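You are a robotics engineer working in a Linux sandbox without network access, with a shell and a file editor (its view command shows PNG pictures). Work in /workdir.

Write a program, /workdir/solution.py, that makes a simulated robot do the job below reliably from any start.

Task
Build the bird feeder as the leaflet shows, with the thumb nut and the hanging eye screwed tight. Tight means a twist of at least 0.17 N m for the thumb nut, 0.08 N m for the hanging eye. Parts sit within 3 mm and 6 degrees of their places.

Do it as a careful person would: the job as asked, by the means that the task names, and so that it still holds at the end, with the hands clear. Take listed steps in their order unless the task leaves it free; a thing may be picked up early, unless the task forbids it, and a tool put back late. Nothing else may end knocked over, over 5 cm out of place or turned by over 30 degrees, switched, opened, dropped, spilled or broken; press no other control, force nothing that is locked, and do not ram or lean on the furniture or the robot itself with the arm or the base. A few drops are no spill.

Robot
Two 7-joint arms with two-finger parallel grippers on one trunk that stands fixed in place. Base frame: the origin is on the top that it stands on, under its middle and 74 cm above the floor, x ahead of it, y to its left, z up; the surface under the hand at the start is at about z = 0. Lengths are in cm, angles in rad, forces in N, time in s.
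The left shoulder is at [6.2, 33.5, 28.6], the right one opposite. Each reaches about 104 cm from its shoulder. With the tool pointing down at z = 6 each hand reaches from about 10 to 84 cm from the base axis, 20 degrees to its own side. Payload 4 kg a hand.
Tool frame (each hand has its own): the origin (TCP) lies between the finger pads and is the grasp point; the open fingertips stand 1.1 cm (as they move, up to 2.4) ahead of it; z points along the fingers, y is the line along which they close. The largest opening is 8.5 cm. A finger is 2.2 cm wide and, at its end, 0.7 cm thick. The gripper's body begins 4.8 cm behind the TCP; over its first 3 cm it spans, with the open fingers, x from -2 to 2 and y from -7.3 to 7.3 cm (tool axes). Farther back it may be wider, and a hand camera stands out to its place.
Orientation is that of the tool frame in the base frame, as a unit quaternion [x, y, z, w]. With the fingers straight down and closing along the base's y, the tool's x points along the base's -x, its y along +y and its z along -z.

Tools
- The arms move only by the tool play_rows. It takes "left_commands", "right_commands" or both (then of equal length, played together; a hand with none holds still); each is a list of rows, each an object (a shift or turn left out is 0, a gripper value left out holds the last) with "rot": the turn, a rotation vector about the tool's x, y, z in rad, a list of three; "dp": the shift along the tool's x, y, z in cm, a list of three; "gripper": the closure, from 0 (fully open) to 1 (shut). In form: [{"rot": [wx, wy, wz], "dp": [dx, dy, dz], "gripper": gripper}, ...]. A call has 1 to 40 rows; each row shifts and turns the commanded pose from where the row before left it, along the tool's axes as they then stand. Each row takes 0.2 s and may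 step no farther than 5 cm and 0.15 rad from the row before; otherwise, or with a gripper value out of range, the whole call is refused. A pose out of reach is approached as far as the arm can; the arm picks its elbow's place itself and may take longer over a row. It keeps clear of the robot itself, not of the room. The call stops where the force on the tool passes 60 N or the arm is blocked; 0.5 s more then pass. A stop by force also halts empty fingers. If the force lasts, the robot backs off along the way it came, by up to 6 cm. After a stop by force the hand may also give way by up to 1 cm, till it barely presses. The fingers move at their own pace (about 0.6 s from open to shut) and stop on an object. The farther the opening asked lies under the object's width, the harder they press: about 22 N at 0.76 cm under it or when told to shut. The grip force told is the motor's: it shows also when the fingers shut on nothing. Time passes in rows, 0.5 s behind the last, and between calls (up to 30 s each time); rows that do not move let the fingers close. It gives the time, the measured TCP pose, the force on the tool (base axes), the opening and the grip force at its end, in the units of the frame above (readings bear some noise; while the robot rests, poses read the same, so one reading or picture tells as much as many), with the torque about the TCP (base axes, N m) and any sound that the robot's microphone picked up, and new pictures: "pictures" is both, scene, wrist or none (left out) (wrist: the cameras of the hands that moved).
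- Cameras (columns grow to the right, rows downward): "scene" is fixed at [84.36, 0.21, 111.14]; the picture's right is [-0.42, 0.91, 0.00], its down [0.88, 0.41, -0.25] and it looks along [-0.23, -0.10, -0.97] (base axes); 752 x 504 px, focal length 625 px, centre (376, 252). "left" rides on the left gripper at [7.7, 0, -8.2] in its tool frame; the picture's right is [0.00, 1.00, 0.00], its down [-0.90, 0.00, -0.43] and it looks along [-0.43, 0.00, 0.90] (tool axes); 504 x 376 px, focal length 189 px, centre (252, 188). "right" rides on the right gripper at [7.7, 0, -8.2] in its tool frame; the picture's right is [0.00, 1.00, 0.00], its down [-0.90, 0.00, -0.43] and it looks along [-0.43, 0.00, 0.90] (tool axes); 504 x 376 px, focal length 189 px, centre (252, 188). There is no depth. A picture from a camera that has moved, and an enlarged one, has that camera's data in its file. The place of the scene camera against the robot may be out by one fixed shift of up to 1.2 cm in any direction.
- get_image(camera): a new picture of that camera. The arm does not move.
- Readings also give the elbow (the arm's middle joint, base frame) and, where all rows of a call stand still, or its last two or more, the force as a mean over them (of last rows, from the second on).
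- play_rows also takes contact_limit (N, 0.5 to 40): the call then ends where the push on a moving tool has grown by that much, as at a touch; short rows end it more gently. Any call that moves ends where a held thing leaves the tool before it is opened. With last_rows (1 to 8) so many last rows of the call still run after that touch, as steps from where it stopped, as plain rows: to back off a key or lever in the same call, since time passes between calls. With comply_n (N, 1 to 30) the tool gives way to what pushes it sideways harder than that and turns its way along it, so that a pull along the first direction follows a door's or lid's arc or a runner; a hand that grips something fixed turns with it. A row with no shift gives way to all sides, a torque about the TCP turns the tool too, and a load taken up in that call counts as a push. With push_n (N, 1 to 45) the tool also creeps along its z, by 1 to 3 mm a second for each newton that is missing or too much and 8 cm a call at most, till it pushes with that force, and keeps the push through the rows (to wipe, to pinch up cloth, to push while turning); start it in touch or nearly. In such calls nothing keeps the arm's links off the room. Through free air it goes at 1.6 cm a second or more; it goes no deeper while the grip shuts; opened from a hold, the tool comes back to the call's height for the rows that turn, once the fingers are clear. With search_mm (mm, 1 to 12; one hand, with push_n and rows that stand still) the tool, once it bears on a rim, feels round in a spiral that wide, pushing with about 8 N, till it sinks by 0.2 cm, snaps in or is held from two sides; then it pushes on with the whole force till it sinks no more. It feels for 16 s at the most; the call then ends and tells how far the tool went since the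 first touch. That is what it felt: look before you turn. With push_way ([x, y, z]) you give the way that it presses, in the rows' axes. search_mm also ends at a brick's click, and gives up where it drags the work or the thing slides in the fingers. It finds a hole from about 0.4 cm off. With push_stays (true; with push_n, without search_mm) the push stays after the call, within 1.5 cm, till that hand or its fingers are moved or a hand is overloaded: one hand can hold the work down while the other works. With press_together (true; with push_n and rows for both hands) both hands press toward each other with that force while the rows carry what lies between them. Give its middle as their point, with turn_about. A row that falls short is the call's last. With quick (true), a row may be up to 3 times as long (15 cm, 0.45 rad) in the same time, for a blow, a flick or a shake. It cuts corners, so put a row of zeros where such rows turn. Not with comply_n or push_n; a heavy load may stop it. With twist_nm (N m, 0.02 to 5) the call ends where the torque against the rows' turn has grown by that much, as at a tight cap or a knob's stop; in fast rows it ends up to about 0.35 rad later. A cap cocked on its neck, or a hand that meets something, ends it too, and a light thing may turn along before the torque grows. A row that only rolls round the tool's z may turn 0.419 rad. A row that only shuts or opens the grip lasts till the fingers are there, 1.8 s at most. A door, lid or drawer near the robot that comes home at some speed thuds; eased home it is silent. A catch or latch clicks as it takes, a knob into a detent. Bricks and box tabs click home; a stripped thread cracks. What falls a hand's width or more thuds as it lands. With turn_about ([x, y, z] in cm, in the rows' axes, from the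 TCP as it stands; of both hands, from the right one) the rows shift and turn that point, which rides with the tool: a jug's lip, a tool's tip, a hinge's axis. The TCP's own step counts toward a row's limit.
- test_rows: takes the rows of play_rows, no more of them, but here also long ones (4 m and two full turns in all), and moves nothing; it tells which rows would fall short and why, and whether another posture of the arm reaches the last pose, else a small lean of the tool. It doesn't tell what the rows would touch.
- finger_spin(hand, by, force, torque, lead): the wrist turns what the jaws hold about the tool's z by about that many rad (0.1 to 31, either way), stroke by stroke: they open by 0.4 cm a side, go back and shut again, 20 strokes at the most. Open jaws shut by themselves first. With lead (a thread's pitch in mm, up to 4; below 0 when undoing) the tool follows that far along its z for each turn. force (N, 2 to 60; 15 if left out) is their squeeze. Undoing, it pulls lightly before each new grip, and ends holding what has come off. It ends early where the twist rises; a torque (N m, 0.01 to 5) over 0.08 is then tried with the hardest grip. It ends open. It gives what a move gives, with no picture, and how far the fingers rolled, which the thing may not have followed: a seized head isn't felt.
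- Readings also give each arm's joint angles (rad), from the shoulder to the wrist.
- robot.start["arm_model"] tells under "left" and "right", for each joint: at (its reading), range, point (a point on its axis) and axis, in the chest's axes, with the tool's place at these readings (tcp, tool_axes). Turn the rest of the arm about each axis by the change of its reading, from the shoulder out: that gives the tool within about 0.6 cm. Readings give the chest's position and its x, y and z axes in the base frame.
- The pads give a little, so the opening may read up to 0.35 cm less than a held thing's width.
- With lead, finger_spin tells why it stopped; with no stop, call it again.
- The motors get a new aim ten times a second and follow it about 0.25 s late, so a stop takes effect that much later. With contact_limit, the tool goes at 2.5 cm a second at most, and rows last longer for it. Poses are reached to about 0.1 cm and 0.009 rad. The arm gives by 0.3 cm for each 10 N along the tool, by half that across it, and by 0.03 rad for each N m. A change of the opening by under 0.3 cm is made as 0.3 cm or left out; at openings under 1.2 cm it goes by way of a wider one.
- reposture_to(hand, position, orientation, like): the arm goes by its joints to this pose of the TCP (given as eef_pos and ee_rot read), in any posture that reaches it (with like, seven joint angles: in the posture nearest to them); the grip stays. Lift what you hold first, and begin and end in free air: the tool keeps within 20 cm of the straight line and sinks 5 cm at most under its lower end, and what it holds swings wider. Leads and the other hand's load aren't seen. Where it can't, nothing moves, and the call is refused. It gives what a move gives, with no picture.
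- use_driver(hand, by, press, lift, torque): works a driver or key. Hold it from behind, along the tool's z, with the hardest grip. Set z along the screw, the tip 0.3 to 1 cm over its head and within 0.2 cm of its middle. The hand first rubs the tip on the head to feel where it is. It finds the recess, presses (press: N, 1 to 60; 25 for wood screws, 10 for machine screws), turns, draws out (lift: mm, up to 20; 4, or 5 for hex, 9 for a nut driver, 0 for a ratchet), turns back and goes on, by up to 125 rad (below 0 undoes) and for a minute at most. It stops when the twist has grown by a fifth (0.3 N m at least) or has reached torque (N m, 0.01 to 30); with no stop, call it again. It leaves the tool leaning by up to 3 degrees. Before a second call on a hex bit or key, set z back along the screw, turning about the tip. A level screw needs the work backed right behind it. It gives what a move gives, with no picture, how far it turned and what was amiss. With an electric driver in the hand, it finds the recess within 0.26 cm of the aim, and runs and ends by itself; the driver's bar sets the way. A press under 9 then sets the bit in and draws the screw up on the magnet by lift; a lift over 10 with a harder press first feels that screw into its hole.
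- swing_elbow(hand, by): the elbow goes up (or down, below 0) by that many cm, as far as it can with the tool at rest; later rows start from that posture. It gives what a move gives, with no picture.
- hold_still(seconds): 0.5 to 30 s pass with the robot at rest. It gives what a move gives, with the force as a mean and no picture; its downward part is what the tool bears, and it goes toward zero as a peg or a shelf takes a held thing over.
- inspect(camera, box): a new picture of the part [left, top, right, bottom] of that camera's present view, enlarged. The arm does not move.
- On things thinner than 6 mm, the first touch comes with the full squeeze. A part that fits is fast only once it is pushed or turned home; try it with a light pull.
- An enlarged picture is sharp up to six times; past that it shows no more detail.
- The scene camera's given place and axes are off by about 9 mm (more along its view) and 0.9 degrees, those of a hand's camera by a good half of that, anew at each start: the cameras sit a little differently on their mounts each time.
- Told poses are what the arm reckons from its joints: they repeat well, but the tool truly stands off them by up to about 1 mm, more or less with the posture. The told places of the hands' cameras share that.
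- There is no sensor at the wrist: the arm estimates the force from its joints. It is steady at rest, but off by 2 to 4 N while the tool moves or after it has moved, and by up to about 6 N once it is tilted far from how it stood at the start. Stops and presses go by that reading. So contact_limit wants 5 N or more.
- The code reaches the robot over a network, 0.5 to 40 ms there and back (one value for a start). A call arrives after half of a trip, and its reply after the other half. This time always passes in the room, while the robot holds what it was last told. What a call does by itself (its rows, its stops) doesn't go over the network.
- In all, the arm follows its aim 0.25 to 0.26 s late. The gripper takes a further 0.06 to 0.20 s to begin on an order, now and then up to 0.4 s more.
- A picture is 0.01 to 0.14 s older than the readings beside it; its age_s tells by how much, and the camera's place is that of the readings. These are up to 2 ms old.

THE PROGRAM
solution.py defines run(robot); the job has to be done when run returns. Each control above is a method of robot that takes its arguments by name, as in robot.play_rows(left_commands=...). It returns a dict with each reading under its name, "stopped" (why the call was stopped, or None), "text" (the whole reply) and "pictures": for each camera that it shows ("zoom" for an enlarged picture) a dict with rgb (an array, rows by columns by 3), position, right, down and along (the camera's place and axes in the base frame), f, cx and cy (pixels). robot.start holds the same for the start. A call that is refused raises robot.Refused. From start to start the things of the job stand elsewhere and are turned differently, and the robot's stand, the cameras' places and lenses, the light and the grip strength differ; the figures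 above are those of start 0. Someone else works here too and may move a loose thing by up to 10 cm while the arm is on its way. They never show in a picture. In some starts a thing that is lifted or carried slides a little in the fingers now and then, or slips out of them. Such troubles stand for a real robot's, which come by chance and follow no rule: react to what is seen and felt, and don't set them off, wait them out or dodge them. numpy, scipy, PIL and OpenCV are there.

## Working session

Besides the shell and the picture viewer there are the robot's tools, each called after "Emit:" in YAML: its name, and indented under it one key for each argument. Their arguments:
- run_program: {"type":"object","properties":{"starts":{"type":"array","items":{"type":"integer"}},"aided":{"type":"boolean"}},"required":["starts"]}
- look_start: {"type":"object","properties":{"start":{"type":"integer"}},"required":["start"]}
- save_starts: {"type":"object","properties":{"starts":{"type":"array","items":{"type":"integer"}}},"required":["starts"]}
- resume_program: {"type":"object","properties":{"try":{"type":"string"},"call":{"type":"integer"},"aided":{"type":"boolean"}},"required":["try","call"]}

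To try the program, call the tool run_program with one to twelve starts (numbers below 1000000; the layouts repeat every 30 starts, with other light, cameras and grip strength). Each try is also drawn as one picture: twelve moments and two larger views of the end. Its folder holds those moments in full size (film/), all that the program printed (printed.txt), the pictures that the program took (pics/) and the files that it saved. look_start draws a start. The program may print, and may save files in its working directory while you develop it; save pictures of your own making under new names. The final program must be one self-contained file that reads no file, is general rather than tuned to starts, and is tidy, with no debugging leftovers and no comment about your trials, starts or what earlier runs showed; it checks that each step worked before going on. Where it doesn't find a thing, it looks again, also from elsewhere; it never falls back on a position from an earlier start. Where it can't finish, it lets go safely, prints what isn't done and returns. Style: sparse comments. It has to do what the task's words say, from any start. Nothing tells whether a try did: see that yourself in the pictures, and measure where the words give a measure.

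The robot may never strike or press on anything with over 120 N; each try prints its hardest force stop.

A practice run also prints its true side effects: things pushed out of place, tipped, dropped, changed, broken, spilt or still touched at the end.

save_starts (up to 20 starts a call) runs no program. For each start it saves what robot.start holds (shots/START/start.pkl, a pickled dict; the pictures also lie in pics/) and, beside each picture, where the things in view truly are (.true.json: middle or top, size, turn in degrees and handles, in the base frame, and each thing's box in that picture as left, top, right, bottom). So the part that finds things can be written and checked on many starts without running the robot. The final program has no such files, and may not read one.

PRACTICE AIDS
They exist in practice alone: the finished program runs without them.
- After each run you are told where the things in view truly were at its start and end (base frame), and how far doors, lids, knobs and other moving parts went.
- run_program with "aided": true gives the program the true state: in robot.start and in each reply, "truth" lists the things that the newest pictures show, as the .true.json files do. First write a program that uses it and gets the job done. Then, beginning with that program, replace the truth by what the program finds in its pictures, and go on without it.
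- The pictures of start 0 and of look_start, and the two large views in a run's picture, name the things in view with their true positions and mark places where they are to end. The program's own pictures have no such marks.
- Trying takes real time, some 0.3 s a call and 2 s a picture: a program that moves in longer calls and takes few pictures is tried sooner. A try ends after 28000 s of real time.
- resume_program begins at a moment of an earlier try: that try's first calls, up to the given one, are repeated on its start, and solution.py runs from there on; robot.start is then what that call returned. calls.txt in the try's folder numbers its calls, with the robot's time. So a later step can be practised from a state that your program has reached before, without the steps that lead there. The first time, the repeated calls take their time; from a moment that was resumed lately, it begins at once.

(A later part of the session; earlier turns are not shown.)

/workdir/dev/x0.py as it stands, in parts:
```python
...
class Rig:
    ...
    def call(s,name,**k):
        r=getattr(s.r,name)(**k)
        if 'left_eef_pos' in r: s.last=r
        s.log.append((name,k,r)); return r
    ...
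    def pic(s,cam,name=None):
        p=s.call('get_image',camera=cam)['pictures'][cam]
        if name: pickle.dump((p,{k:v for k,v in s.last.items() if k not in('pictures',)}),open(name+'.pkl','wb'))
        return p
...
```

View /workdir/tmp/a.jpg

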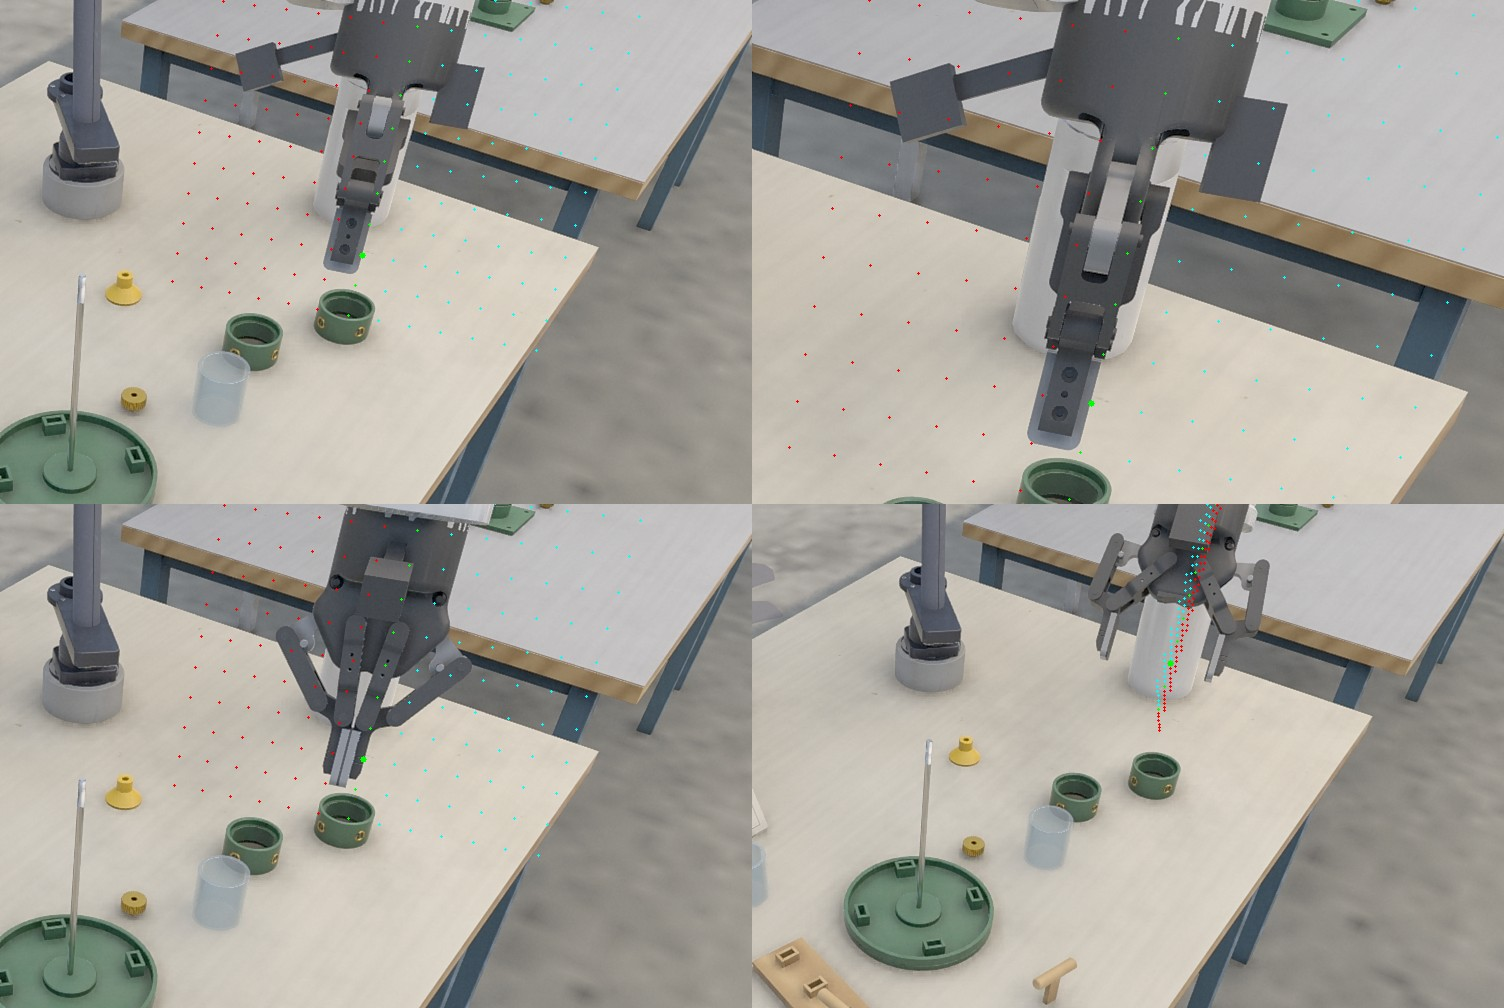

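```bash
cd /workdir; cat > dev/a_base.py <<'E'
"""Builds the bird feeder of the leaflet. Lengths are in cm, angles in rad unless named otherwise."""
import itertools
import math
from dataclasses import dataclass, field

import cv2
import numpy as np
from scipy.optimize import least_squares
from scipy.spatial.transform import Rotation

PI = math.pi
DEG = PI / 180
UP = np.array([0.0, 0.0, 1.0])
HANDS = ("left", "right")


class Failed(Exception):
    """A step did not work out."""


def vec(*values):
    return np.array(values, float)


def norm(v):
    return float(np.linalg.norm(v))


def unit(v):
    v = np.asarray(v, float)
    return v / np.maximum(np.linalg.norm(v, axis=-1, keepdims=True), 1e-12)


def wrap(angle, period=2 * PI):
    return (angle + period / 2) % period - period / 2


def turn(rotvec):
    return Rotation.from_rotvec(rotvec).as_matrix()


def rotvec_of(matrix):
    return Rotation.from_matrix(matrix).as_rotvec()


def about(axis, angles):
    """Rotation matrices about one unit axis."""
    x, y, z = axis
    k = np.array([[0, -z, y], [z, 0, -x], [-y, x, 0]], float)
    angles = np.asarray(angles, float)[..., None, None]
    return np.eye(3) + np.sin(angles) * k + (1 - np.cos(angles)) * (k @ k)


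def rot_x(angle):
    return about((1, 0, 0), angle)


def rot_y(angle):
    return about((0, 1, 0), angle)


def rot_z(angle):
    return about((0, 0, 1), angle)


def heading(angle):
    return vec(math.cos(angle), math.sin(angle), 0)


def bearing(v):
    return math.atan2(v[1], v[0])


def tool_axes(yaw, lean=0.0):
    """Fingers down, the camera on the side of yaw; a lean above 0 lays the hand over towards its camera."""
    return rot_z(yaw) @ rot_y(lean) @ np.diag([1.0, -1.0, -1.0])


class Pose:
    def __init__(self, p=(0, 0, 0), R=None):
        self.p = np.array(p, float)
        self.R = np.eye(3) if R is None else np.array(R, float)

    def __matmul__(self, other):
        if isinstance(other, Pose):
            return Pose(self.p + self.R @ other.p, self.R @ other.R)
        return np.asarray(other, float) @ self.R.T + self.p

    def inverse(self):
        return Pose(-self.R.T @ self.p, self.R.T)

    def local(self, points):
        return (np.asarray(points, float) - self.p) @ self.R

    def shifted(self, by):
        return Pose(self.p + by, self.R)

    def turned(self, rotvec, centre):
        R = turn(rotvec)
        return Pose(centre + R @ (self.p - centre), R @ self.R)

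    def steps_to(self, goal, step, swing):
        w = rotvec_of(self.R.T @ goal.R)
        n = max(1, math.ceil(max(norm(goal.p - self.p) / step, norm(w) / swing)))
        return [Pose(self.p + (goal.p - self.p) * k / n, self.R @ turn(w * k / n)) for k in range(1, n + 1)]

    @property
    def yaw(self):
        return bearing(self.R[:, 0])

    @property
    def tilt(self):
        return math.acos(np.clip(self.R[2, 2], -1, 1))


E
cat > dev/b_kin.py <<'E'
# ---------------------------------------------------------------- arm kinematics

class Chain:
    """Forward and inverse kinematics of one arm."""

    def __init__(self, model, chest):
        self.axes = unit(model["axis"])
        self.points = np.array(model["point"]) + chest
        self.tool = Pose(np.array(model["tcp"]) + chest, Rotation.from_matrix(np.array(model["tool_axes"]).T).as_matrix())
        self.at = np.array(model["at"])
        self.low, self.high = np.array(model["range"]).T
        points, axes, tcp, R = (a[0] for a in self.forward(np.zeros((1, 7))))
        self.signs = np.sign(axes[np.arange(7), [2, 1, 2, 1, 2, 1, 2]])
        self.upright = R[:]
        self.shoulder = vec(*points[0, :2], points[1, 2])
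        self.upper, self.fore, self.wrist = np.diff([points[1, 2], points[3, 2], points[5, 2], tcp[2]])

    def forward(self, q):
        R, t = np.tile(np.eye(3), (len(q), 1, 1)), np.zeros((len(q), 3))
        points, axes = [], []
        for j in range(7):
            points.append(R @ self.points[j] + t)
            axes.append(R @ self.axes[j])
            R = R @ about(self.axes[j], q[:, j] - self.at[j])
            t = points[-1] - R @ self.points[j]
        return np.stack(points, 1), np.stack(axes, 1), R @ self.tool.p + t, R @ self.tool.R

    def settle(self, q, pose, rounds=3):
        """The least change of the joints that brings the tool to a pose, and what is left of the way."""
        for k in range(rounds + 1):
            points, axes, tcp, R = self.forward(q)
            error = np.hstack([(pose.p - tcp) / 100, Rotation.from_matrix(pose.R @ R.transpose(0, 2, 1)).as_rotvec()])
            if k == rounds:
                return q, np.linalg.norm(error, axis=1)
            J = np.concatenate([np.cross(axes, (tcp[:, None] - points) / 100), axes], 2)
            move = np.linalg.solve(J.transpose(0, 2, 1) @ J + 1e-4 * np.eye(6), error[..., None])
            q = q + (J @ move)[..., 0]

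    def room(self, q):
        return np.minimum(q - self.low, self.high - q).min(-1)

    def postures(self, pose, swivels=(0, 0.35, -0.35, 0.7, -0.7, 1.05, -1.05)):
        """Joint angles that reach a pose with the elbow up, and how far the elbow is swung in each."""
        line = pose.p - self.wrist * pose.R[:, 2] - self.shoulder
        span = norm(line)
        if not 26 < span < self.upper + self.fore - 0.6:
            return np.zeros((0, 7)), np.zeros(0)
        line = line / span
        along = (span ** 2 + self.upper ** 2 - self.fore ** 2) / (2 * span)
        swivels = np.array(swivels, float)
        elbow = along * line + math.sqrt(self.upper ** 2 - along ** 2) * about(line, swivels) @ unit(UP - line * line[2])
        t = np.zeros((len(swivels), 7))
        R = np.tile(np.eye(3), (len(swivels), 1, 1))
        for j, way in ((0, elbow), (2, span * line - elbow), (4, np.tile(pose.R[:, 2], (len(swivels), 1)))):
            d = np.einsum("nji,nj->ni", R, unit(way))
            t[:, j], t[:, j + 1] = np.arctan2(d[:, 1], d[:, 0]), np.arccos(np.clip(d[:, 2], -1, 1))
            R = R @ rot_z(t[:, j]) @ rot_y(t[:, j + 1])
        rest = R.transpose(0, 2, 1) @ pose.R @ self.upright.T
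        t[:, 6] = np.arctan2(rest[:, 1, 0], rest[:, 0, 0])
        found = []
        for flips in itertools.product((False, True), repeat=3):
            other = t.copy()
            for j in np.flatnonzero(flips) * 2:
                other[:, [j, j + 2]] += PI
                other[:, j + 1] *= -1
            found.append(wrap(other * self.signs))
        q, swivels = np.vstack(found), np.tile(swivels, 8)
        keep = self.room(q) > 0.05
        if not keep.any():
            return np.zeros((0, 7)), np.zeros(0)
        q, left = self.settle(q[keep], pose)
        good = (left < 0.003) & (self.room(q) > 0.12)
        return q[good], swivels[keep][good]

    def follow(self, q, poses):
        """The joints along a way of the tool from each posture, and which postures stay within reach."""
        track, good = [], np.ones(len(q), bool)
        for pose in poses:
            after, left = self.settle(q, pose, 2)
            good &= (left < 0.004) & (self.room(after) > 0.08) & (np.abs(after - q).max(1) < 0.6)
            q = after
            track.append(q)
        return np.stack(track, 1), good


E
cat dev/a_base.py dev/b_kin.py dev/x0.py > solution.py; cat >> solution.py <<'E'
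def run(robot):
    g=Rig(robot); st=robot.start
    ch={h:Chain(st['arm_model'][h],np.array(st['chest position'])) for h in HANDS}
    def rp(h,pose,k=0):
        q0=np.array(g.last[h+'_joint angles'])
        q,s=ch[h].postures(pose)
        if not len(q): print('no posture',pose.p); return
        c=np.abs(s-k)*3+np.abs(q).sum(1)*.1
        i=np.argmin(c); t0=g.last['time']; w=time.time()
        try: r=g.call('reposture_to',hand=h,position=pose.p.tolist(),orientation=Rotation.from_matrix(pose.R).as_quat().tolist(),like=q[i].tolist())
        except robot.Refused as e: print('REFUSED',h,pose.p,np.round(q0,2),np.round(q[i],2),e); return
        p1,R1=g.pose(h)
        print('rp',h,pose.p,'from',np.round(q0,2),'like',np.round(q[i],2),'got',np.round(np.array(r[h+'_joint angles'])-q[i],2),'err',np.round(p1-pose.p,2),np.round(rotvec_of(R1@pose.R.T),3),'dt',round(r['time']-t0,1),'real',round(time.time()-w,1),r['stopped'])
    def mv(h,pose):
        q0=np.array([g.last[h+'_joint angles']]); cur=Pose(*g.pose(h))
        tr,ok=ch[h].follow(q0,cur.steps_to(pose,4,.14)); w=time.time()
        g.move(h,pose.p,pose.R)
        print('    pred diff',np.round(tr[0,-1]-g.last[h+'_joint angles'],2),ok,'real',round(time.time()-w,1))
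    rp('right',Pose([20,-65,42],tool_axes(PI)))
    rp('left',Pose([50,10,38],tool_axes(PI)))
    mv('left',Pose([50,20,12],tool_axes(PI)))
    mv('left',Pose([50,20,38],tool_axes(PI)))
    rp('left',Pose([50,-10,38],tool_axes(PI-.6,36*DEG)))
    rp('left',Pose([50,20,38],tool_axes(PI/2,36*DEG)),.7)
    mv('left',Pose([50,20,14],tool_axes(PI/2,36*DEG)))
    mv('left',Pose([50,20,38],tool_axes(PI/2,36*DEG)))
    rp('left',Pose([50,20,38],tool_axes(-PI/2,36*DEG)),-.7)
    mv('left',Pose([50,20,14],tool_axes(-PI/2,36*DEG)))
    mv('left',Pose([50,20,38],tool_axes(-PI/2,36*DEG)))
    rp('left',Pose([45,20,38],tool_axes(0,15*DEG)))
    rp('left',Pose([20,0,38],tool_axes(1,0)))
    rp('left',Pose([20,65,42],tool_axes(PI)))
    rp('right',Pose([50,10,38],tool_axes(-2,36*DEG)))
    mv('right',Pose([80,-25,15],tool_axes(PI,36*DEG)))
    mv('right',Pose([50,-25,40],tool_axes(PI,0)))
    rp('right',Pose([50,-25,40],tool_axes(PI,-60*DEG)))
    rp('right',Pose([50,-25,40],tool_axes(0,-60*DEG)))
    w=time.time(); g.pic('right'); print(time.time()-w)
    w=time.time(); g.call('inspect',camera='right',box=[100,100,184,163]); print(time.time()-w, g.log[-1][2]['pictures']['zoom']['rgb'].shape)
E
python3 - <<'E'
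import pickle,sys
sys.path.insert(0,'/workdir')
from solution import *
st=pickle.load(open('/workdir/shots/1/start.pkl','rb'))
for h in HANDS:
    c=Chain(st['arm_model'][h],np.array(st['chest position']))
    p,a,t,R=c.forward(np.zeros((1,7))); print(np.round(p[0],2),np.round(a[0],3),t,np.round(R,3),c.signs,c.upper,c.fore,c.wrist)
    q,s=c.postures(Pose(st[h+'_eef_pos'],Rot.from_quat(st[h+'_ee_rot']).as_matrix())); print(np.round(q,2),s,st[h+'_joint angles'])
E
```

```text
[[ 6.02 33.   15.74]
 [ 6.05 33.54 28.57]
 [ 9.74 34.02 49.29]
 [13.21 33.26 70.03]
 [30.97 26.71 74.67]
 [40.1  23.66 77.01]
 [51.33 20.34 67.44]] [[ 0.     0.    -0.378]
 [ 0.016  0.378  0.   ]
 [ 0.066 -0.003  0.372]
 [ 0.123  0.357 -0.019]
 [ 0.326 -0.108  0.084]
 [ 0.117  0.359  0.008]
 [ 0.254 -0.075 -0.216]] [[60.86532938 17.54322882 59.32930804]] [[[-0.452 -0.135  0.671]
  [-0.422  0.606 -0.197]
  [-0.378 -0.375 -0.571]]] [-1.  1.  1.  1.  1.  1. -1.] 41.455939839592396 6.9826101220001675 -17.679241925325094
[[ 0.79  0.24  0.55  1.56 -0.12  1.3   2.84]] [0.35] [0.066, 0.281, -0.466, 1.58, 0.129, 1.311, 2.592]
[[  6.02 -33.    15.74]
 [  5.76 -33.47  28.57]
 [ 12.55 -37.78  47.96]
 [ 19.33 -41.04  67.56]
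 [ 35.51 -32.79  72.12]
 [ 43.86 -28.82  74.33]
 [ 52.07 -25.68  62.94]] [[ 0.     0.     0.378]
 [ 0.176  0.333  0.   ]
 [-0.127  0.067 -0.348]
 [-0.168  0.292  0.119]
 [-0.298 -0.141 -0.079]
 [-0.153  0.321 -0.013]
 [-0.185 -0.071  0.257]] [[ 59.03551807 -23.00603513  53.27514047]] [[[-0.511  0.235  0.49 ]
  [ 0.455  0.546  0.187]
  [-0.251  0.366 -0.68 ]]] [ 1.  1. -1.  1. -1.  1.  1.] 38.99409343428264 6.762679251538785 -21.051632215327707
[] [] [-0.749, 0.613, -1.452, 1.552, 0.609, 1.518, 2.428]
```

Emit:
run_program:
  starts: [1]

```text
start 1: the program crashed; ended at 20 s after 8 calls; force stops 0; side effects: none; picture: runs/007_start1/film.png
truly, at the start (base frame, cm): feeder base middle [49.7, -10.1, 11.3], turned 140.0 degrees; perch middle [63.1, 0.8, 2.3], turned -61.0 degrees; perch middle [82.4, -33.8, 2.3], turned -155.0 degrees; perch middle [65.8, -20.3, 3.5], turned -144.0 degrees; perch middle [78.4, -12.9, 2.3], turned 132.0 degrees; seed cone middle [21.1, 0.9, 1.4], turned 28.0 degrees; port ring middle [33.1, 12.1, 1.6], turned -143.0 degrees; seed tube middle [43.7, -28.3, 2.8], turned 136.0 degrees; port ring middle [29.9, 23.3, 1.6], turned -75.0 degrees; seed tube middle [41.6, 6.1, 2.8], turned 128.0 degrees; feeder roof middle [64.9, -42.6, 2.3], turned -79.0 degrees; thumb nut middle [40.0, -2.0, 0.8], turned 122.0 degrees; hanging eye middle [73.9, -5.5, 0.8], turned 173.0 degrees; leaflet middle [37.8, -47.8, 13.3], turned 126.0 degrees; perch holder middle [62.1, -20.8, 1.1], turned 119.0 degrees
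truly, at the end (base frame, cm): feeder base middle [49.7, -10.1, 11.3], turned 140.0 degrees; perch middle [63.1, 0.8, 2.3], turned -61.0 degrees; perch middle [82.4, -33.8, 2.3], turned -155.0 degrees; perch middle [65.8, -20.3, 3.5], turned -144.0 degrees; perch middle [78.4, -12.9, 2.3], turned 132.0 degrees; seed cone middle [21.1, 0.9, 1.4], turned 28.0 degrees; port ring middle [33.1, 12.1, 1.6], turned -143.0 degrees; seed tube middle [43.7, -28.3, 2.8], turned 136.0 degrees; port ring middle [29.9, 23.3, 1.6], turned -75.0 degrees; seed tube middle [41.6, 6.1, 2.8], turned 128.0 degrees; feeder roof middle [64.9, -42.6, 2.3], turned -79.0 degrees; thumb nut middle [40.0, -2.0, 0.8], turned 122.0 degrees; hanging eye middle [73.9, -5.5, 0.8], turned 173.0 degrees; leaflet middle [37.8, -47.8, 13.3], turned 126.0 degrees; perch holder middle [62.1, -20.8, 1.1], turned 119.0 degrees
 0.9
no posture [ 50. -10.  38.]
no posture [50. 20. 38.]
move left [50. 20. 14.] err [0.05 0.07 4.69] [0.0972 0.0938 0.307 ] F [0.9, -0.2, -1.2] gap 8.51 q [-0.433, 1.806, -2.525, 1.847, 1.524, 2.021, 3.054] t 6.8 None
    pred diff [  1.45   7.8  -11.82  20.18   3.72 -53.66  60.06] [False] real 1.9
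move left [50. 20. 38.] err [ -0.1   -0.08 -18.02] [0.0967 0.0935 0.2831] F [3.2, 0.6, -1.3] gap 8.51 q [-0.41, 1.785, -2.559, 1.824, 1.506, 2.051, 3.063] t 7.5 None
    pred diff [-13.77  -3.68 -23.02   2.01   4.36 -24.46  48.16] [False] real 0.6
no posture [50. 20. 38.]
move left [50. 20. 14.] err [ 0.02 -0.04 -0.02] [-0.0018 -0.0017  0.0054] F [1.0, -0.4, 0.0] gap 8.51 q [0.115, 1.028, -1.009, 1.445, 1.086, 1.773, 0.286] t 12.3 None
    pred diff [ 1.3960e+01 -6.0000e-02  1.8650e+01  1.8470e+01  3.7750e+01 -1.1467e+02
 -6.4100e+01] [False] real 2.6
move left [50. 20. 38.] err [-0.09  0.   -0.06] [ 0.0044 -0.0027 -0.0009] F [-0.4, 0.1, -0.9] gap 8.51 q [0.382, 0.609, -0.489, 1.035, 0.744, 1.991, 0.873] t 14.8 None
    pred diff [ 25.77  -0.97  24.28   6.64  28.13 -20.39 -92.13] [False] real 1.4
no posture [45. 20. 38.]
no posture [20.  0. 38.]
no posture [20. 65. 42.]
no posture [50. 10. 38.]
move right [ 80. -25.  15.] err [ 0.01  0.03 -0.06] [-0.0051  0.0063 -0.0038] F [0.6, -0.5, 0.0] gap 8.51 q [-0.304, 1.028, -0.958, 1.33, 1.415, 0.798, 2.108] t 17.1 None
    pred diff [ 15.91  11.14   6.75 -22.    17.6  -12.37  -4.89] [False] real 1.3
move right [ 50. -25.  40.] err [-0.15 -0.29 -0.05] [ 0.01  -0.01   0.002] F [0.0, 0.9, -0.1] gap 8.51 q [-0.499, 0.602, -1.365, 1.164, 0.604, 1.778, 2.47] t 19.6 None
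    pred diff [ 1.325e+01  6.330e+00  6.510e+00 -3.240e+01  1.889e+01 -5.750e+00
  1.000e-02] [False] real 1.2
Traceback (most recent call last):
  File "solution.py", line 286, in run
    rp('right',Pose([50,-25,40],tool_axes(PI,-60*DEG)))
    ~~^^^^^^^^^^^^^^^^^^^^^^^^^^^^^^^^^^^^^^^^^^^^^^^^^
  File "solution.py", line 256, in rp
    q,s=ch[h].postures(pose)
        ~~~~~~~~~~~~~~^^^^^^
  File "solution.py", line 166, in postures
    elbow = along * line + math.sqrt(self.upper ** 2 - along ** 2) * about(line, swivels) @ unit(UP - line * line[2])
                           ~~~~~~~~~^^^^^^^^^^^^^^^^^^^^^^^^^^^^^^
ValueError: math domain error
```

```bash
cd /workdir; cat runs/007_start1/printed.txt | cut -c1-330
```

```text
no posture [ 20. -65.  42.]
no posture [50. 10. 38.]
move left [50. 20. 12.] err [ 0.05  0.06 -0.07] [-0.002  0.004  0.   ] F [1.2, 0.2, -0.5] gap 8.51 q [0.026, 0.609, -0.386, 1.726, 0.286, 0.862, 2.602] t 1.6 None
    pred diff [-0.02  0.73  0.2   0.27  0.29 -1.25  0.01] [False] real 0.8
move left [50. 20. 38.] err [-0.15 -0.06  0.02] [-0.002 -0.002  0.   ] F [-0.1, 0.6, -1.6] gap 8.51 q [0.005, 0.382, -0.456, 1.187, 0.164, 1.604, 2.717] t 3.3 None
    pred diff [-0.06  0.21  0.06 -0.82  0.06  0.51  0.21] [False] real 0.9
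no posture [ 50. -10.  38.]
no posture [50. 20. 38.]
move left [50. 20. 14.] err [0.05 0.07 4.69] [0.0972 0.0938 0.307 ] F [0.9, -0.2, -1.2] gap 8.51 q [-0.433, 1.806, -2.525, 1.847, 1.524, 2.021, 3.054] t 6.8 None
    pred diff [  1.45   7.8  -11.82  20.18   3.72 -53.66  60.06] [False] real 1.9
move left [50. 20. 38.] err [ -0.1   -0.08 -18.02] [0.0967 0.0935 0.2831] F [3.2, 0.6, -1.3] gap 8.51 q [-0.41, 1.785, -2.559, 1.824, 1.506, 2.051, 3.063] t 7.5 None
    pred diff [-13.77  -3.68 -23.02   2.01   4.36 -24.46  48.16] [False] real 0.6
no posture [50. 20. 38.]
move left [50. 20. 14.] err [ 0.02 -0.04 -0.02] [-0.0018 -0.0017  0.0054] F [1.0, -0.4, 0.0] gap 8.51 q [0.115, 1.028, -1.009, 1.445, 1.086, 1.773, 0.286] t 12.3 None
    pred diff [ 1.3960e+01 -6.0000e-02  1.8650e+01  1.8470e+01  3.7750e+01 -1.1467e+02
 -6.4100e+01] [False] real 2.6
move left [50. 20. 38.] err [-0.09  0.   -0.06] [ 0.0044 -0.0027 -0.0009] F [-0.4, 0.1, -0.9] gap 8.51 q [0.382, 0.609, -0.489, 1.035, 0.744, 1.991, 0.873] t 14.8 None
    pred diff [ 25.77  -0.97  24.28   6.64  28.13 -20.39 -92.13] [False] real 1.4
no posture [45. 20. 38.]
no posture [20.  0. 38.]
no posture [20. 65. 42.]
no posture [50. 10. 38.]
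move right [ 80. -25.  15.] err [ 0.01  0.03 -0.06] [-0.0051  0.0063 -0.0038] F [0.6, -0.5, 0.0] gap 8.51 q [-0.304, 1.028, -0.958, 1.33, 1.415, 0.798, 2.108] t 17.1 None
    pred diff [ 15.91  11.14   6.75 -22.    17.6  -12.37  -4.89] [False] real 1.3
move right [ 50. -25.  40.] err [-0.15 -0.29 -0.05] [ 0.01  -0.01   0.002] F [0.0, 0.9, -0.1] gap 8.51 q [-0.499, 0.602, -1.365, 1.164, 0.604, 1.778, 2.47] t 19.6 None
    pred diff [ 1.325e+01  6.330e+00  6.510e+00 -3.240e+01  1.889e+01 -5.750e+00
  1.000e-02] [False] real 1.2
Traceback (most recent call last):
  File "solution.py", line 286, in run
    rp('right',Pose([50,-25,40],tool_axes(PI,-60*DEG)))
    ~~^^^^^^^^^^^^^^^^^^^^^^^^^^^^^^^^^^^^^^^^^^^^^^^^^
  File "solution.py", line 256, in rp
    q,s=ch[h].postures(pose)
        ~~~~~~~~~~~~~~^^^^^^
  File "solution.py", line 166, in postures
    elbow = along * line + math.sqrt(self.upper ** 2 - along ** 2) * about(line, swivels) @ unit(UP - line * line[2])
                           ~~~~~~~~~^^^^^^^^^^^^^^^^^^^^^^^^^^^^^^
ValueError: math domain error
```

```bash
cd /workdir; sed -i '/^def unit(v): v=np.array/d' solution.py dev/x0.py; python3 - <<'E'
import pickle,sys
sys.path.insert(0,'/workdir')
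from solution import *
st=pickle.load(open('/workdir/shots/1/start.pkl','rb'))
for h in HANDS:
    c=Chain(st['arm_model'][h],np.array(st['chest position']))
    p,a,t,R=c.forward(np.zeros((1,7))); print(np.round(p[0],2).tolist(),np.round(a[0],3).tolist(),t,np.round(R,3).tolist(),c.signs,c.upper,c.fore,c.wrist)
    q,s=c.postures(Pose(st[h+'_eef_pos'],Rot.from_quat(st[h+'_ee_rot']).as_matrix())); print(np.round(q,2)[:8],s,st[h+'_joint angles'])
E
```

```text
[[6.02, 33.0, 15.74], [6.02, 33.54, 28.57], [6.02, 34.17, 49.61], [6.02, 33.54, 70.64], [6.02, 32.9, 91.48], [6.02, 32.88, 102.08], [6.02, 32.87, 118.83]] [[0.0, 0.0, -1.0], [0.0, 1.0, 0.0], [0.0, -0.0, 1.0], [0.0, 1.0, -0.0], [-0.0, 0.0, 1.0], [0.0, 1.0, 0.0], [0.0, 0.0, 1.0]] [[  6.02282755  32.87289529 133.02518773]] [[[-1.0, -0.0, 0.0], [0.0, -1.0, 0.0], [0.0, 0.0, 1.0]]] [-1.  1.  1.  1.  1.  1.  1.] 42.07476501680937 31.430411466209875 30.95001124412363
[[ 0.42  0.24  0.    1.59 -0.    1.3   2.72]
 [-0.22  0.37 -0.91  1.57  0.3   1.35  2.42]
 [-0.4   0.57 -1.35  1.57  0.56  1.46  2.16]
 [ 1.35  0.72  1.72  1.62 -0.71  1.63 -2.78]
 [-0.42  0.77 -1.63  1.57  0.77  1.62  1.94]
 [ 1.1   0.31  0.93  1.61  2.89 -1.34 -0.14]
 [-0.22  0.37 -0.91  1.57 -2.84 -1.35 -0.72]
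 [ 1.33  0.5   1.41  1.62  2.64 -1.45  0.12]] [ 0.   -0.35 -0.7   1.05 -1.05  0.35 -0.35  0.7  -0.7   1.05 -1.05 -0.35
 -0.7   1.05 -1.05  0.35 -0.35  0.7  -0.7   1.05 -1.05] [0.066, 0.281, -0.466, 1.58, 0.129, 1.311, 2.592]
[[6.02, -33.0, 15.74], [6.01, -33.54, 28.57], [6.02, -34.17, 49.61], [6.01, -33.53, 70.65], [6.0, -32.89, 91.49], [6.01, -32.87, 102.09], [6.01, -32.86, 118.83]] [[0.0, 0.0, 1.0], [0.0, 1.0, 0.0], [0.0, -0.0, -1.0], [0.0, 1.0, 0.0], [0.0, 0.0, -1.0], [0.0, 1.0, 0.0], [0.0, 0.0, -1.0]] [[  6.00011016 -32.86579692 133.04287781]] [[[-1.0, -0.0, -0.0], [0.0, -1.0, -0.0], [-0.0, -0.0, 1.0]]] [ 1.  1. -1.  1. -1.  1. -1.] 42.08143949842158 31.441430708045885 30.950007605059824
[[-0.56  0.36 -0.93  1.56  0.29  1.37  2.75]
 [-0.74  0.56 -1.37  1.55  0.55  1.48  2.49]
 [ 1.03  0.49  1.44  1.61 -0.49  1.47 -2.7 ]
 [-0.74  0.76 -1.65  1.55  0.76  1.64  2.27]
 [ 1.04  0.71  1.73  1.61 -0.7   1.65 -2.46]
 [-0.56  0.36 -0.93  1.56 -2.85 -1.37 -0.4 ]
 [ 0.81  0.3   0.95  1.6   2.89 -1.36  0.17]
 [-0.74  0.56 -1.37  1.55 -2.59 -1.48 -0.65]] [ 0.35  0.7  -0.7   1.05 -1.05  0.35 -0.35  0.7  -0.7   1.05 -1.05  0.35
 -0.35  0.7  -0.7   1.05 -1.05  0.35 -0.35  0.7  -0.7   1.05 -1.05] [-0.749, 0.613, -1.452, 1.552, 0.609, 1.518, 2.428]
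```

Emit:
run_program:
  starts: [1]

```text
start 1: the program ran to its end; ended at 81 s after 20 calls; force stops 0; side effects: none; picture: runs/008_start1/film.png
truly, at the start (base frame, cm): feeder base middle [49.7, -10.1, 11.3], turned 140.0 degrees; perch middle [63.1, 0.8, 2.3], turned -61.0 degrees; perch middle [82.4, -33.8, 2.3], turned -155.0 degrees; perch middle [65.8, -20.3, 3.5], turned -144.0 degrees; perch middle [78.4, -12.9, 2.3], turned 132.0 degrees; seed cone middle [21.1, 0.9, 1.4], turned 28.0 degrees; port ring middle [33.1, 12.1, 1.6], turned -143.0 degrees; seed tube middle [43.7, -28.3, 2.8], turned 136.0 degrees; port ring middle [29.9, 23.3, 1.6], turned -75.0 degrees; seed tube middle [41.6, 6.1, 2.8], turned 128.0 degrees; feeder roof middle [64.9, -42.6, 2.3], turned -79.0 degrees; thumb nut middle [40.0, -2.0, 0.8], turned 122.0 degrees; hanging eye middle [73.9, -5.5, 0.8], turned 173.0 degrees; leaflet middle [37.8, -47.8, 13.3], turned 126.0 degrees; perch holder middle [62.1, -20.8, 1.1], turned 119.0 degrees
truly, at the end (base frame, cm): feeder base middle [49.7, -10.1, 11.3], turned 140.0 degrees; perch middle [63.1, 0.8, 2.3], turned -61.0 degrees; perch middle [82.4, -33.8, 2.3], turned -155.0 degrees; perch middle [65.8, -20.3, 3.5], turned -144.0 degrees; perch middle [78.4, -12.9, 2.3], turned 132.0 degrees; seed cone middle [21.1, 0.9, 1.4], turned 28.0 degrees; port ring middle [33.1, 12.1, 1.6], turned -143.0 degrees; seed tube middle [43.7, -28.3, 2.8], turned 136.0 degrees; port ring middle [29.9, 23.3, 1.6], turned -75.0 degrees; seed tube middle [41.6, 6.1, 2.8], turned 128.0 degrees; feeder roof middle [64.9, -42.6, 2.3], turned -79.0 degrees; thumb nut middle [40.0, -2.0, 0.8], turned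 122.0 degrees; hanging eye middle [73.9, -5.5, 0.8], turned 173.0 degrees; leaflet middle [37.8, -47.8, 13.3], turned 126.0 degrees; perch holder middle [62.1, -20.8, 1.1], turned 119.0 degrees
  -0.   -0.    0.01  0.   -0.    0.01] [ True] real 1.0
rp left [50. 20. 38.] from [ 0.6   0.47  1.14  1.44 -0.98  1.81 -1.09] like [0.61 0.56 0.   1.04 0.53 1.89 1.03] got [ 0.01 -0.    0.03 -0.   -0.01 -0.01  0.  ] err [ 0.02 -0.03 -0.06] [-0.003 -0.002  0.002] dt 6.8 real 3.3 None
move left [50. 20. 14.] err [-0.07  0.16  0.05] [ 0.0071  0.0036 -0.0018] F [-1.2, 0.4, 1.4] gap 8.51 q [0.62, 0.775, 0.009, 1.471, 0.515, 1.33, 0.723] t 46.1 None
    pred diff [ 0.01 -0.    0.01  0.   -0.01 -0.01  0.  ] [ True] real 1.1
move left [50. 20. 38.] err [-0.08  0.09  0.08] [-0.0014 -0.0023 -0.0022] F [0.3, 0.3, -1.0] gap 8.51 q [0.613, 0.559, -0.002, 1.047, 0.531, 1.883, 1.035] t 48.0 None
    pred diff [ 0.01  0.    0.01 -0.01 -0.01  0.    0.  ] [ True] real 1.0
rp left [45. 20. 38.] from [ 0.61  0.56 -0.    1.05  0.53  1.88  1.03] like [ 0.27  0.42  0.    1.11 -0.07  1.85 -0.28] got [ 0.01 -0.    0.02  0.   -0.    0.    0.  ] err [-0.06  0.    0.04] [ 0.004 -0.001 -0.001] dt 4.5 real 2.3 None
rp left [20.  0. 38.] from [ 0.28  0.42  0.02  1.12 -0.08  1.86 -0.27] like [ 1.17  0.11  0.    1.51 -0.    1.52 -2.17] got [-0.08  0.   -0.1  -0.    0.01  0.   -0.01] err [-0.01  0.05  0.01] [ 0.001 -0.002 -0.003] dt 6.2 real 3.0 None
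rp left [20. 65. 42.] from [ 1.08  0.11 -0.1   1.51  0.01  1.52 -2.18] like [-1.16  0.09  0.    1.41 -0.    1.65 -1.98] got [ 0.04  0.    0.04 -0.   -0.    0.   -0.  ] err [ 0.04  0.03 -0.01] [-0.002  0.002  0.004] dt 6.5 real 3.1 None
rp right [50. 10. 38.] from [-1.14  0.09  0.02  1.4  -0.    1.65 -1.97] like [ 0.63  0.34 -0.    1.4  -0.39  0.88 -2.46] got [ 0.  0.  0. -0. -0.  0.  0.] err [-0.01  0.03  0.02] [-0.003  0.     0.002] dt 5.1 real 2.5 None
move right [ 80. -25.  15.] err [-0.02 -0.04 -0.02] [0.0082 0.0019 0.0006] F [0.8, 0.1, 1.7] gap 8.51 q [0.374, 0.833, 0.442, 1.374, -0.607, 0.408, -2.822] t 73.3 None
    pred diff [-0.01 -0.   -0.02 -0.    0.05 -0.01 -0.04] [ True] real 1.5
move right [ 50. -25.  40.] err [-0.14  0.24 -0.15] [-0.002 -0.012 -0.002] F [0.7, 0.5, -0.6] gap 8.51 q [0.742, 0.375, 0.89, 1.213, -0.29, 1.669, -3.063] t 75.6 None
    pred diff [-0.12 -0.02 -0.19 -0.03  0.06  0.01 -0.05] [False] real 1.1
no posture [ 50. -25.  40.]
rp right [ 50. -25.  40.] from [ 0.74  0.38  0.89  1.21 -0.29  1.67 -3.06] like [ 0.44 -0.22  0.    2.26  1.32  0.38 -1.53] got [-0.03  0.   -0.02 -0.   -0.01 -0.    0.01] err [0.03 0.   0.01] [-0.002 -0.    -0.001] dt 5.8 real 2.8 None
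0.6475937366485596
0.28612637519836426 (376, 504, 3)
```

```bash
cd /workdir; head -13 runs/008_start1/printed.txt | cut -c1-300; cat > dev/ext.py <<'E'
import json,pickle,numpy as np
def things(s):
    th={}
    for k in (s,s+30):
        for c in ['scene','left','right']:
            try: T=json.load(open(f'/workdir/shots/{k}/pics/000_{c}.true.json'))['things']
            except: continue
            for t in T:
                if not any(o['name']==t['name'] and np.linalg.norm(np.subtract(o['centre'],t['centre']))<1.5 for o in th.values()): th[len(th)]=t
    return list(th.values())
if __name__=='__main__':
  for s in range(30):
    T=things(s); out=[]
    for t in T:
        c=np.array(t['centre'][:2]); dl=np.linalg.norm(c-[6,33]); dr=np.linalg.norm(c-[6,-33]); do=np.linalg.norm(c)
        if t['name'] not in('leaflet','perch holder') and (min(dl,dr)>70 or min(dl,dr)<24 or do<20 or c[0]<12): out.append(f"{t['name'][-5:]}{c.round().tolist()} {dl:.0f}/{dr:.0f}")
    print(s,len(T),out)
E
python3 dev/ext.py
```

```text
rp right [ 20. -65.  42.] from [-0.75  0.61 -1.45  1.55  0.61  1.52  2.43] like [-1.16  0.09  0.    1.41 -0.    1.65 -1.98] got [ 0.02  0.    0.02 -0.   -0.    0.    0.  ] err [-0.03  0.   -0.01] [0.004 0.002 0.004] dt 13.4 real 6.2 None
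rp left [50. 10. 38.] from [ 0.07  0.28 -0.47  1.58  0.13  1.31  2.59] like [ 0.48  0.45  0.    1.04 -0.    1.65  2.66] got [-0.02  0.01 -0.04 -0.01  0.02  0.01 -0.01] err [0.03 0.   0.  ] [ 0.     0.004 -0.002] dt 2.1 real 1.3 None
move left [50. 20. 12.] err [0.07 0.   0.  ] [-0.002 -0.002 -0.002] F [2.0, -0.3, -0.5] gap 8.51 q [0.258, 0.569, -0.038, 1.74, 0.028, 0.833, 2.834] t 17.4 None
    pred diff [ 0.01 -0.    0.02  0.   -0.01  0.    0.01] [ True] real 1.0
move left [50. 20. 38.] err [-0.1  -0.01 -0.01] [-0.    -0.004  0.006] F [0.4, -0.6, -2.0] gap 8.51 q [0.248, 0.347, -0.058, 1.197, 0.021, 1.593, 2.833] t 19.1 None
    pred diff [ 0.01  0.    0.02 -0.   -0.01  0.    0.01] [ True] real 0.9
rp left [ 50. -10.  38.] from [ 0.25  0.35 -0.06  1.2   0.02  1.59  2.83] like [ 0.84  0.31 -0.    1.44  0.2   0.79  2.8 ] got [-0.02  0.   -0.03  0.    0.01 -0.   -0.01] err [ 0.   -0.06  0.03] [-0.004 -0.001  0.001] dt 3.1 real 1.7 None
rp left [50. 20. 38.] from [ 0.83  0.31 -0.03  1.44  0.22  0.78  2.79] like [ 0.65  0.53  1.28  1.45 -1.04  1.88 -1.03] got [-0.03 -0.03 -0.07 -0.    0.03 -0.04 -0.02] err [ 0.03  0.   -0.01] [ 0.    -0.003 -0.004] dt 11.8 real 5.7 None
move left [50. 20. 14.] err [-0.1   0.03 -0.07] [-0.0031 -0.0013  0.0004] F [1.8, -0.3, -2.0] gap 8.51 q [0.494, 0.796, 0.979, 1.864, -1.213, 1.463, -0.555] t 35.7 None
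    pred diff [ 0.03  0.03  0.06 -0.   -0.02  0.05  0.01] [ True] real 1.1
move left [50. 20. 38.] err [ 0.08 -0.08  0.21] [0.0018 0.0017 0.0054] F [2.0, 0.2, -2.1] gap 8.51 q [0.597, 0.471, 1.141, 1.442, -0.976, 1.81, -1.091] t 37.6 None
    pred diff [-0.   -0.   -0.    0.01  0.   -0.    0.01] [ True] real 1.0
rp left [50. 20. 38.] from [ 0.6   0.47  1.14  1.44 -0.98  1.81 -1.09] like [0.61 0.56 0.   1.04 0.53 1.89 1.03] got [ 0.01 -0.    0.03 -0.   -0.01 -0.01  0.  ] err [ 0.02 -0.03 -0.06] [-0.003 -0.002  0.002] dt 6.8 real 3.3 None
0 15 ['perch[85.0, -30.0] 101/79', 'perch[74.0, -1.0] 76/75', ' roof[80.0, -40.0] 104/75', ' ring[15.0, 12.0] 23/46']
1 15 ['perch[82.0, -34.0] 101/76', 'perch[78.0, -13.0] 86/75', 'g eye[74.0, -6.0] 78/73']
2 15 ['perch[80.0, -32.0] 99/74', ' ring[23.0, 20.0] 21/56', ' roof[90.0, -25.0] 102/84', 'g eye[71.0, -4.0] 75/71']
3 15 [' roof[84.0, -28.0] 100/79']
4 15 ['perch[71.0, -5.0] 75/71', 'perch[69.0, 0.0] 71/71', ' tube[26.0, 46.0] 24/81', ' tube[26.0, 33.0] 20/69']
5 15 ['perch[76.0, -13.0] 84/72', 'perch[87.0, -16.0] 94/83', 'g eye[82.0, -36.0] 102/76']
6 15 ['perch[77.0, -21.0] 90/72', ' cone[71.0, -6.0] 76/71', 'g eye[85.0, -19.0] 94/80']
7 15 ['perch[80.0, -25.0] 94/74', 'g eye[76.0, -12.0] 83/73']
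8 15 [' tube[73.0, -0.0] 75/75', ' ring[93.0, -22.0] 103/87']
9 15 [' cone[16.0, 33.0] 11/67', ' tube[27.0, 40.0] 22/75', ' ring[26.0, 24.0] 22/60', ' tube[17.0, 13.0] 23/47', 'b nut[8.0, 24.0] 10/57']
10 15 ['perch[68.0, 0.0] 71/71', 'perch[84.0, -12.0] 90/81', 'g eye[78.0, -18.0] 88/73']
11 15 ['perch[76.0, -8.0] 81/74', ' tube[14.0, 22.0] 13/56']
12 15 ['perch[82.0, -16.0] 91/78', ' cone[14.0, -1.0] 35/33', ' roof[81.0, -37.0] 103/75', 'g eye[76.0, -22.0] 89/71']
13 15 ['perch[76.0, -10.0] 82/74', ' tube[11.0, -5.0] 38/28', ' roof[80.0, -33.0] 99/74']
14 15 ['perch[81.0, -23.0] 93/76', 'b nut[13.0, -2.0] 36/31']
15 15 ['perch[73.0, -8.0] 79/71', ' ring[14.0, 21.0] 15/54']
16 15 ['perch[26.0, 35.0] 20/71', ' cone[24.0, 25.0] 20/61', ' tube[14.0, -2.0] 36/32', ' ring[15.0, 23.0] 13/57', ' tube[3.0, 12.0] 21/45', ' roof[76.0, 11.0] 73/83', 'b nut[14.0, 35.0] 9/68']
17 15 ['perch[75.0, -11.0] 82/72', 'b nut[25.0, 24.0] 21/60']
18 15 []
19 15 ['perch[73.0, -9.0] 79/71', ' roof[80.0, -34.0] 100/74', 'g eye[82.0, -19.0] 92/77']
20 15 [' tube[13.0, 6.0] 28/40', 'b nut[26.0, 26.0] 21/62']
21 15 ['perch[18.0, -30.0] 64/12', 'perch[23.0, -36.0] 71/17', ' cone[83.0, -6.0] 86/82', ' roof[10.0, -12.0] 46/21']
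22 15 ['perch[21.0, -32.0] 67/15', ' tube[74.0, -8.0] 79/72']
23 15 [' ring[8.0, 11.0] 22/44', ' roof[77.0, -23.0] 90/71']
24 15 []
25 15 [' cone[16.0, 30.0] 10/64', ' ring[15.0, 12.0] 22/46', ' tube[12.0, 22.0] 12/56', ' roof[81.0, 20.0] 76/91', 'b nut[2.0, 19.0] 15/52']
26 15 ['perch[70.0, -2.0] 73/71']
27 15 ['perch[75.0, -17.0] 85/71']
28 15 ['perch[73.0, -11.0] 80/71', ' ring[15.0, 9.0] 26/43', ' ring[18.0, 21.0] 17/55', ' roof[80.0, -28.0] 96/75']
29 15 [' base[23.0, 24.0] 19/60', 'perch[20.0, 46.0] 19/81', ' cone[16.0, 39.0] 12/73', ' ring[6.0, 17.0] 16/50', ' tube[-2.0, 24.0] 12/58', ' ring[-11.0, 13.0] 27/49', ' tube[11.0, 7.0] 27/40', 'b nut[10.0, 46.0] 14/79']
```

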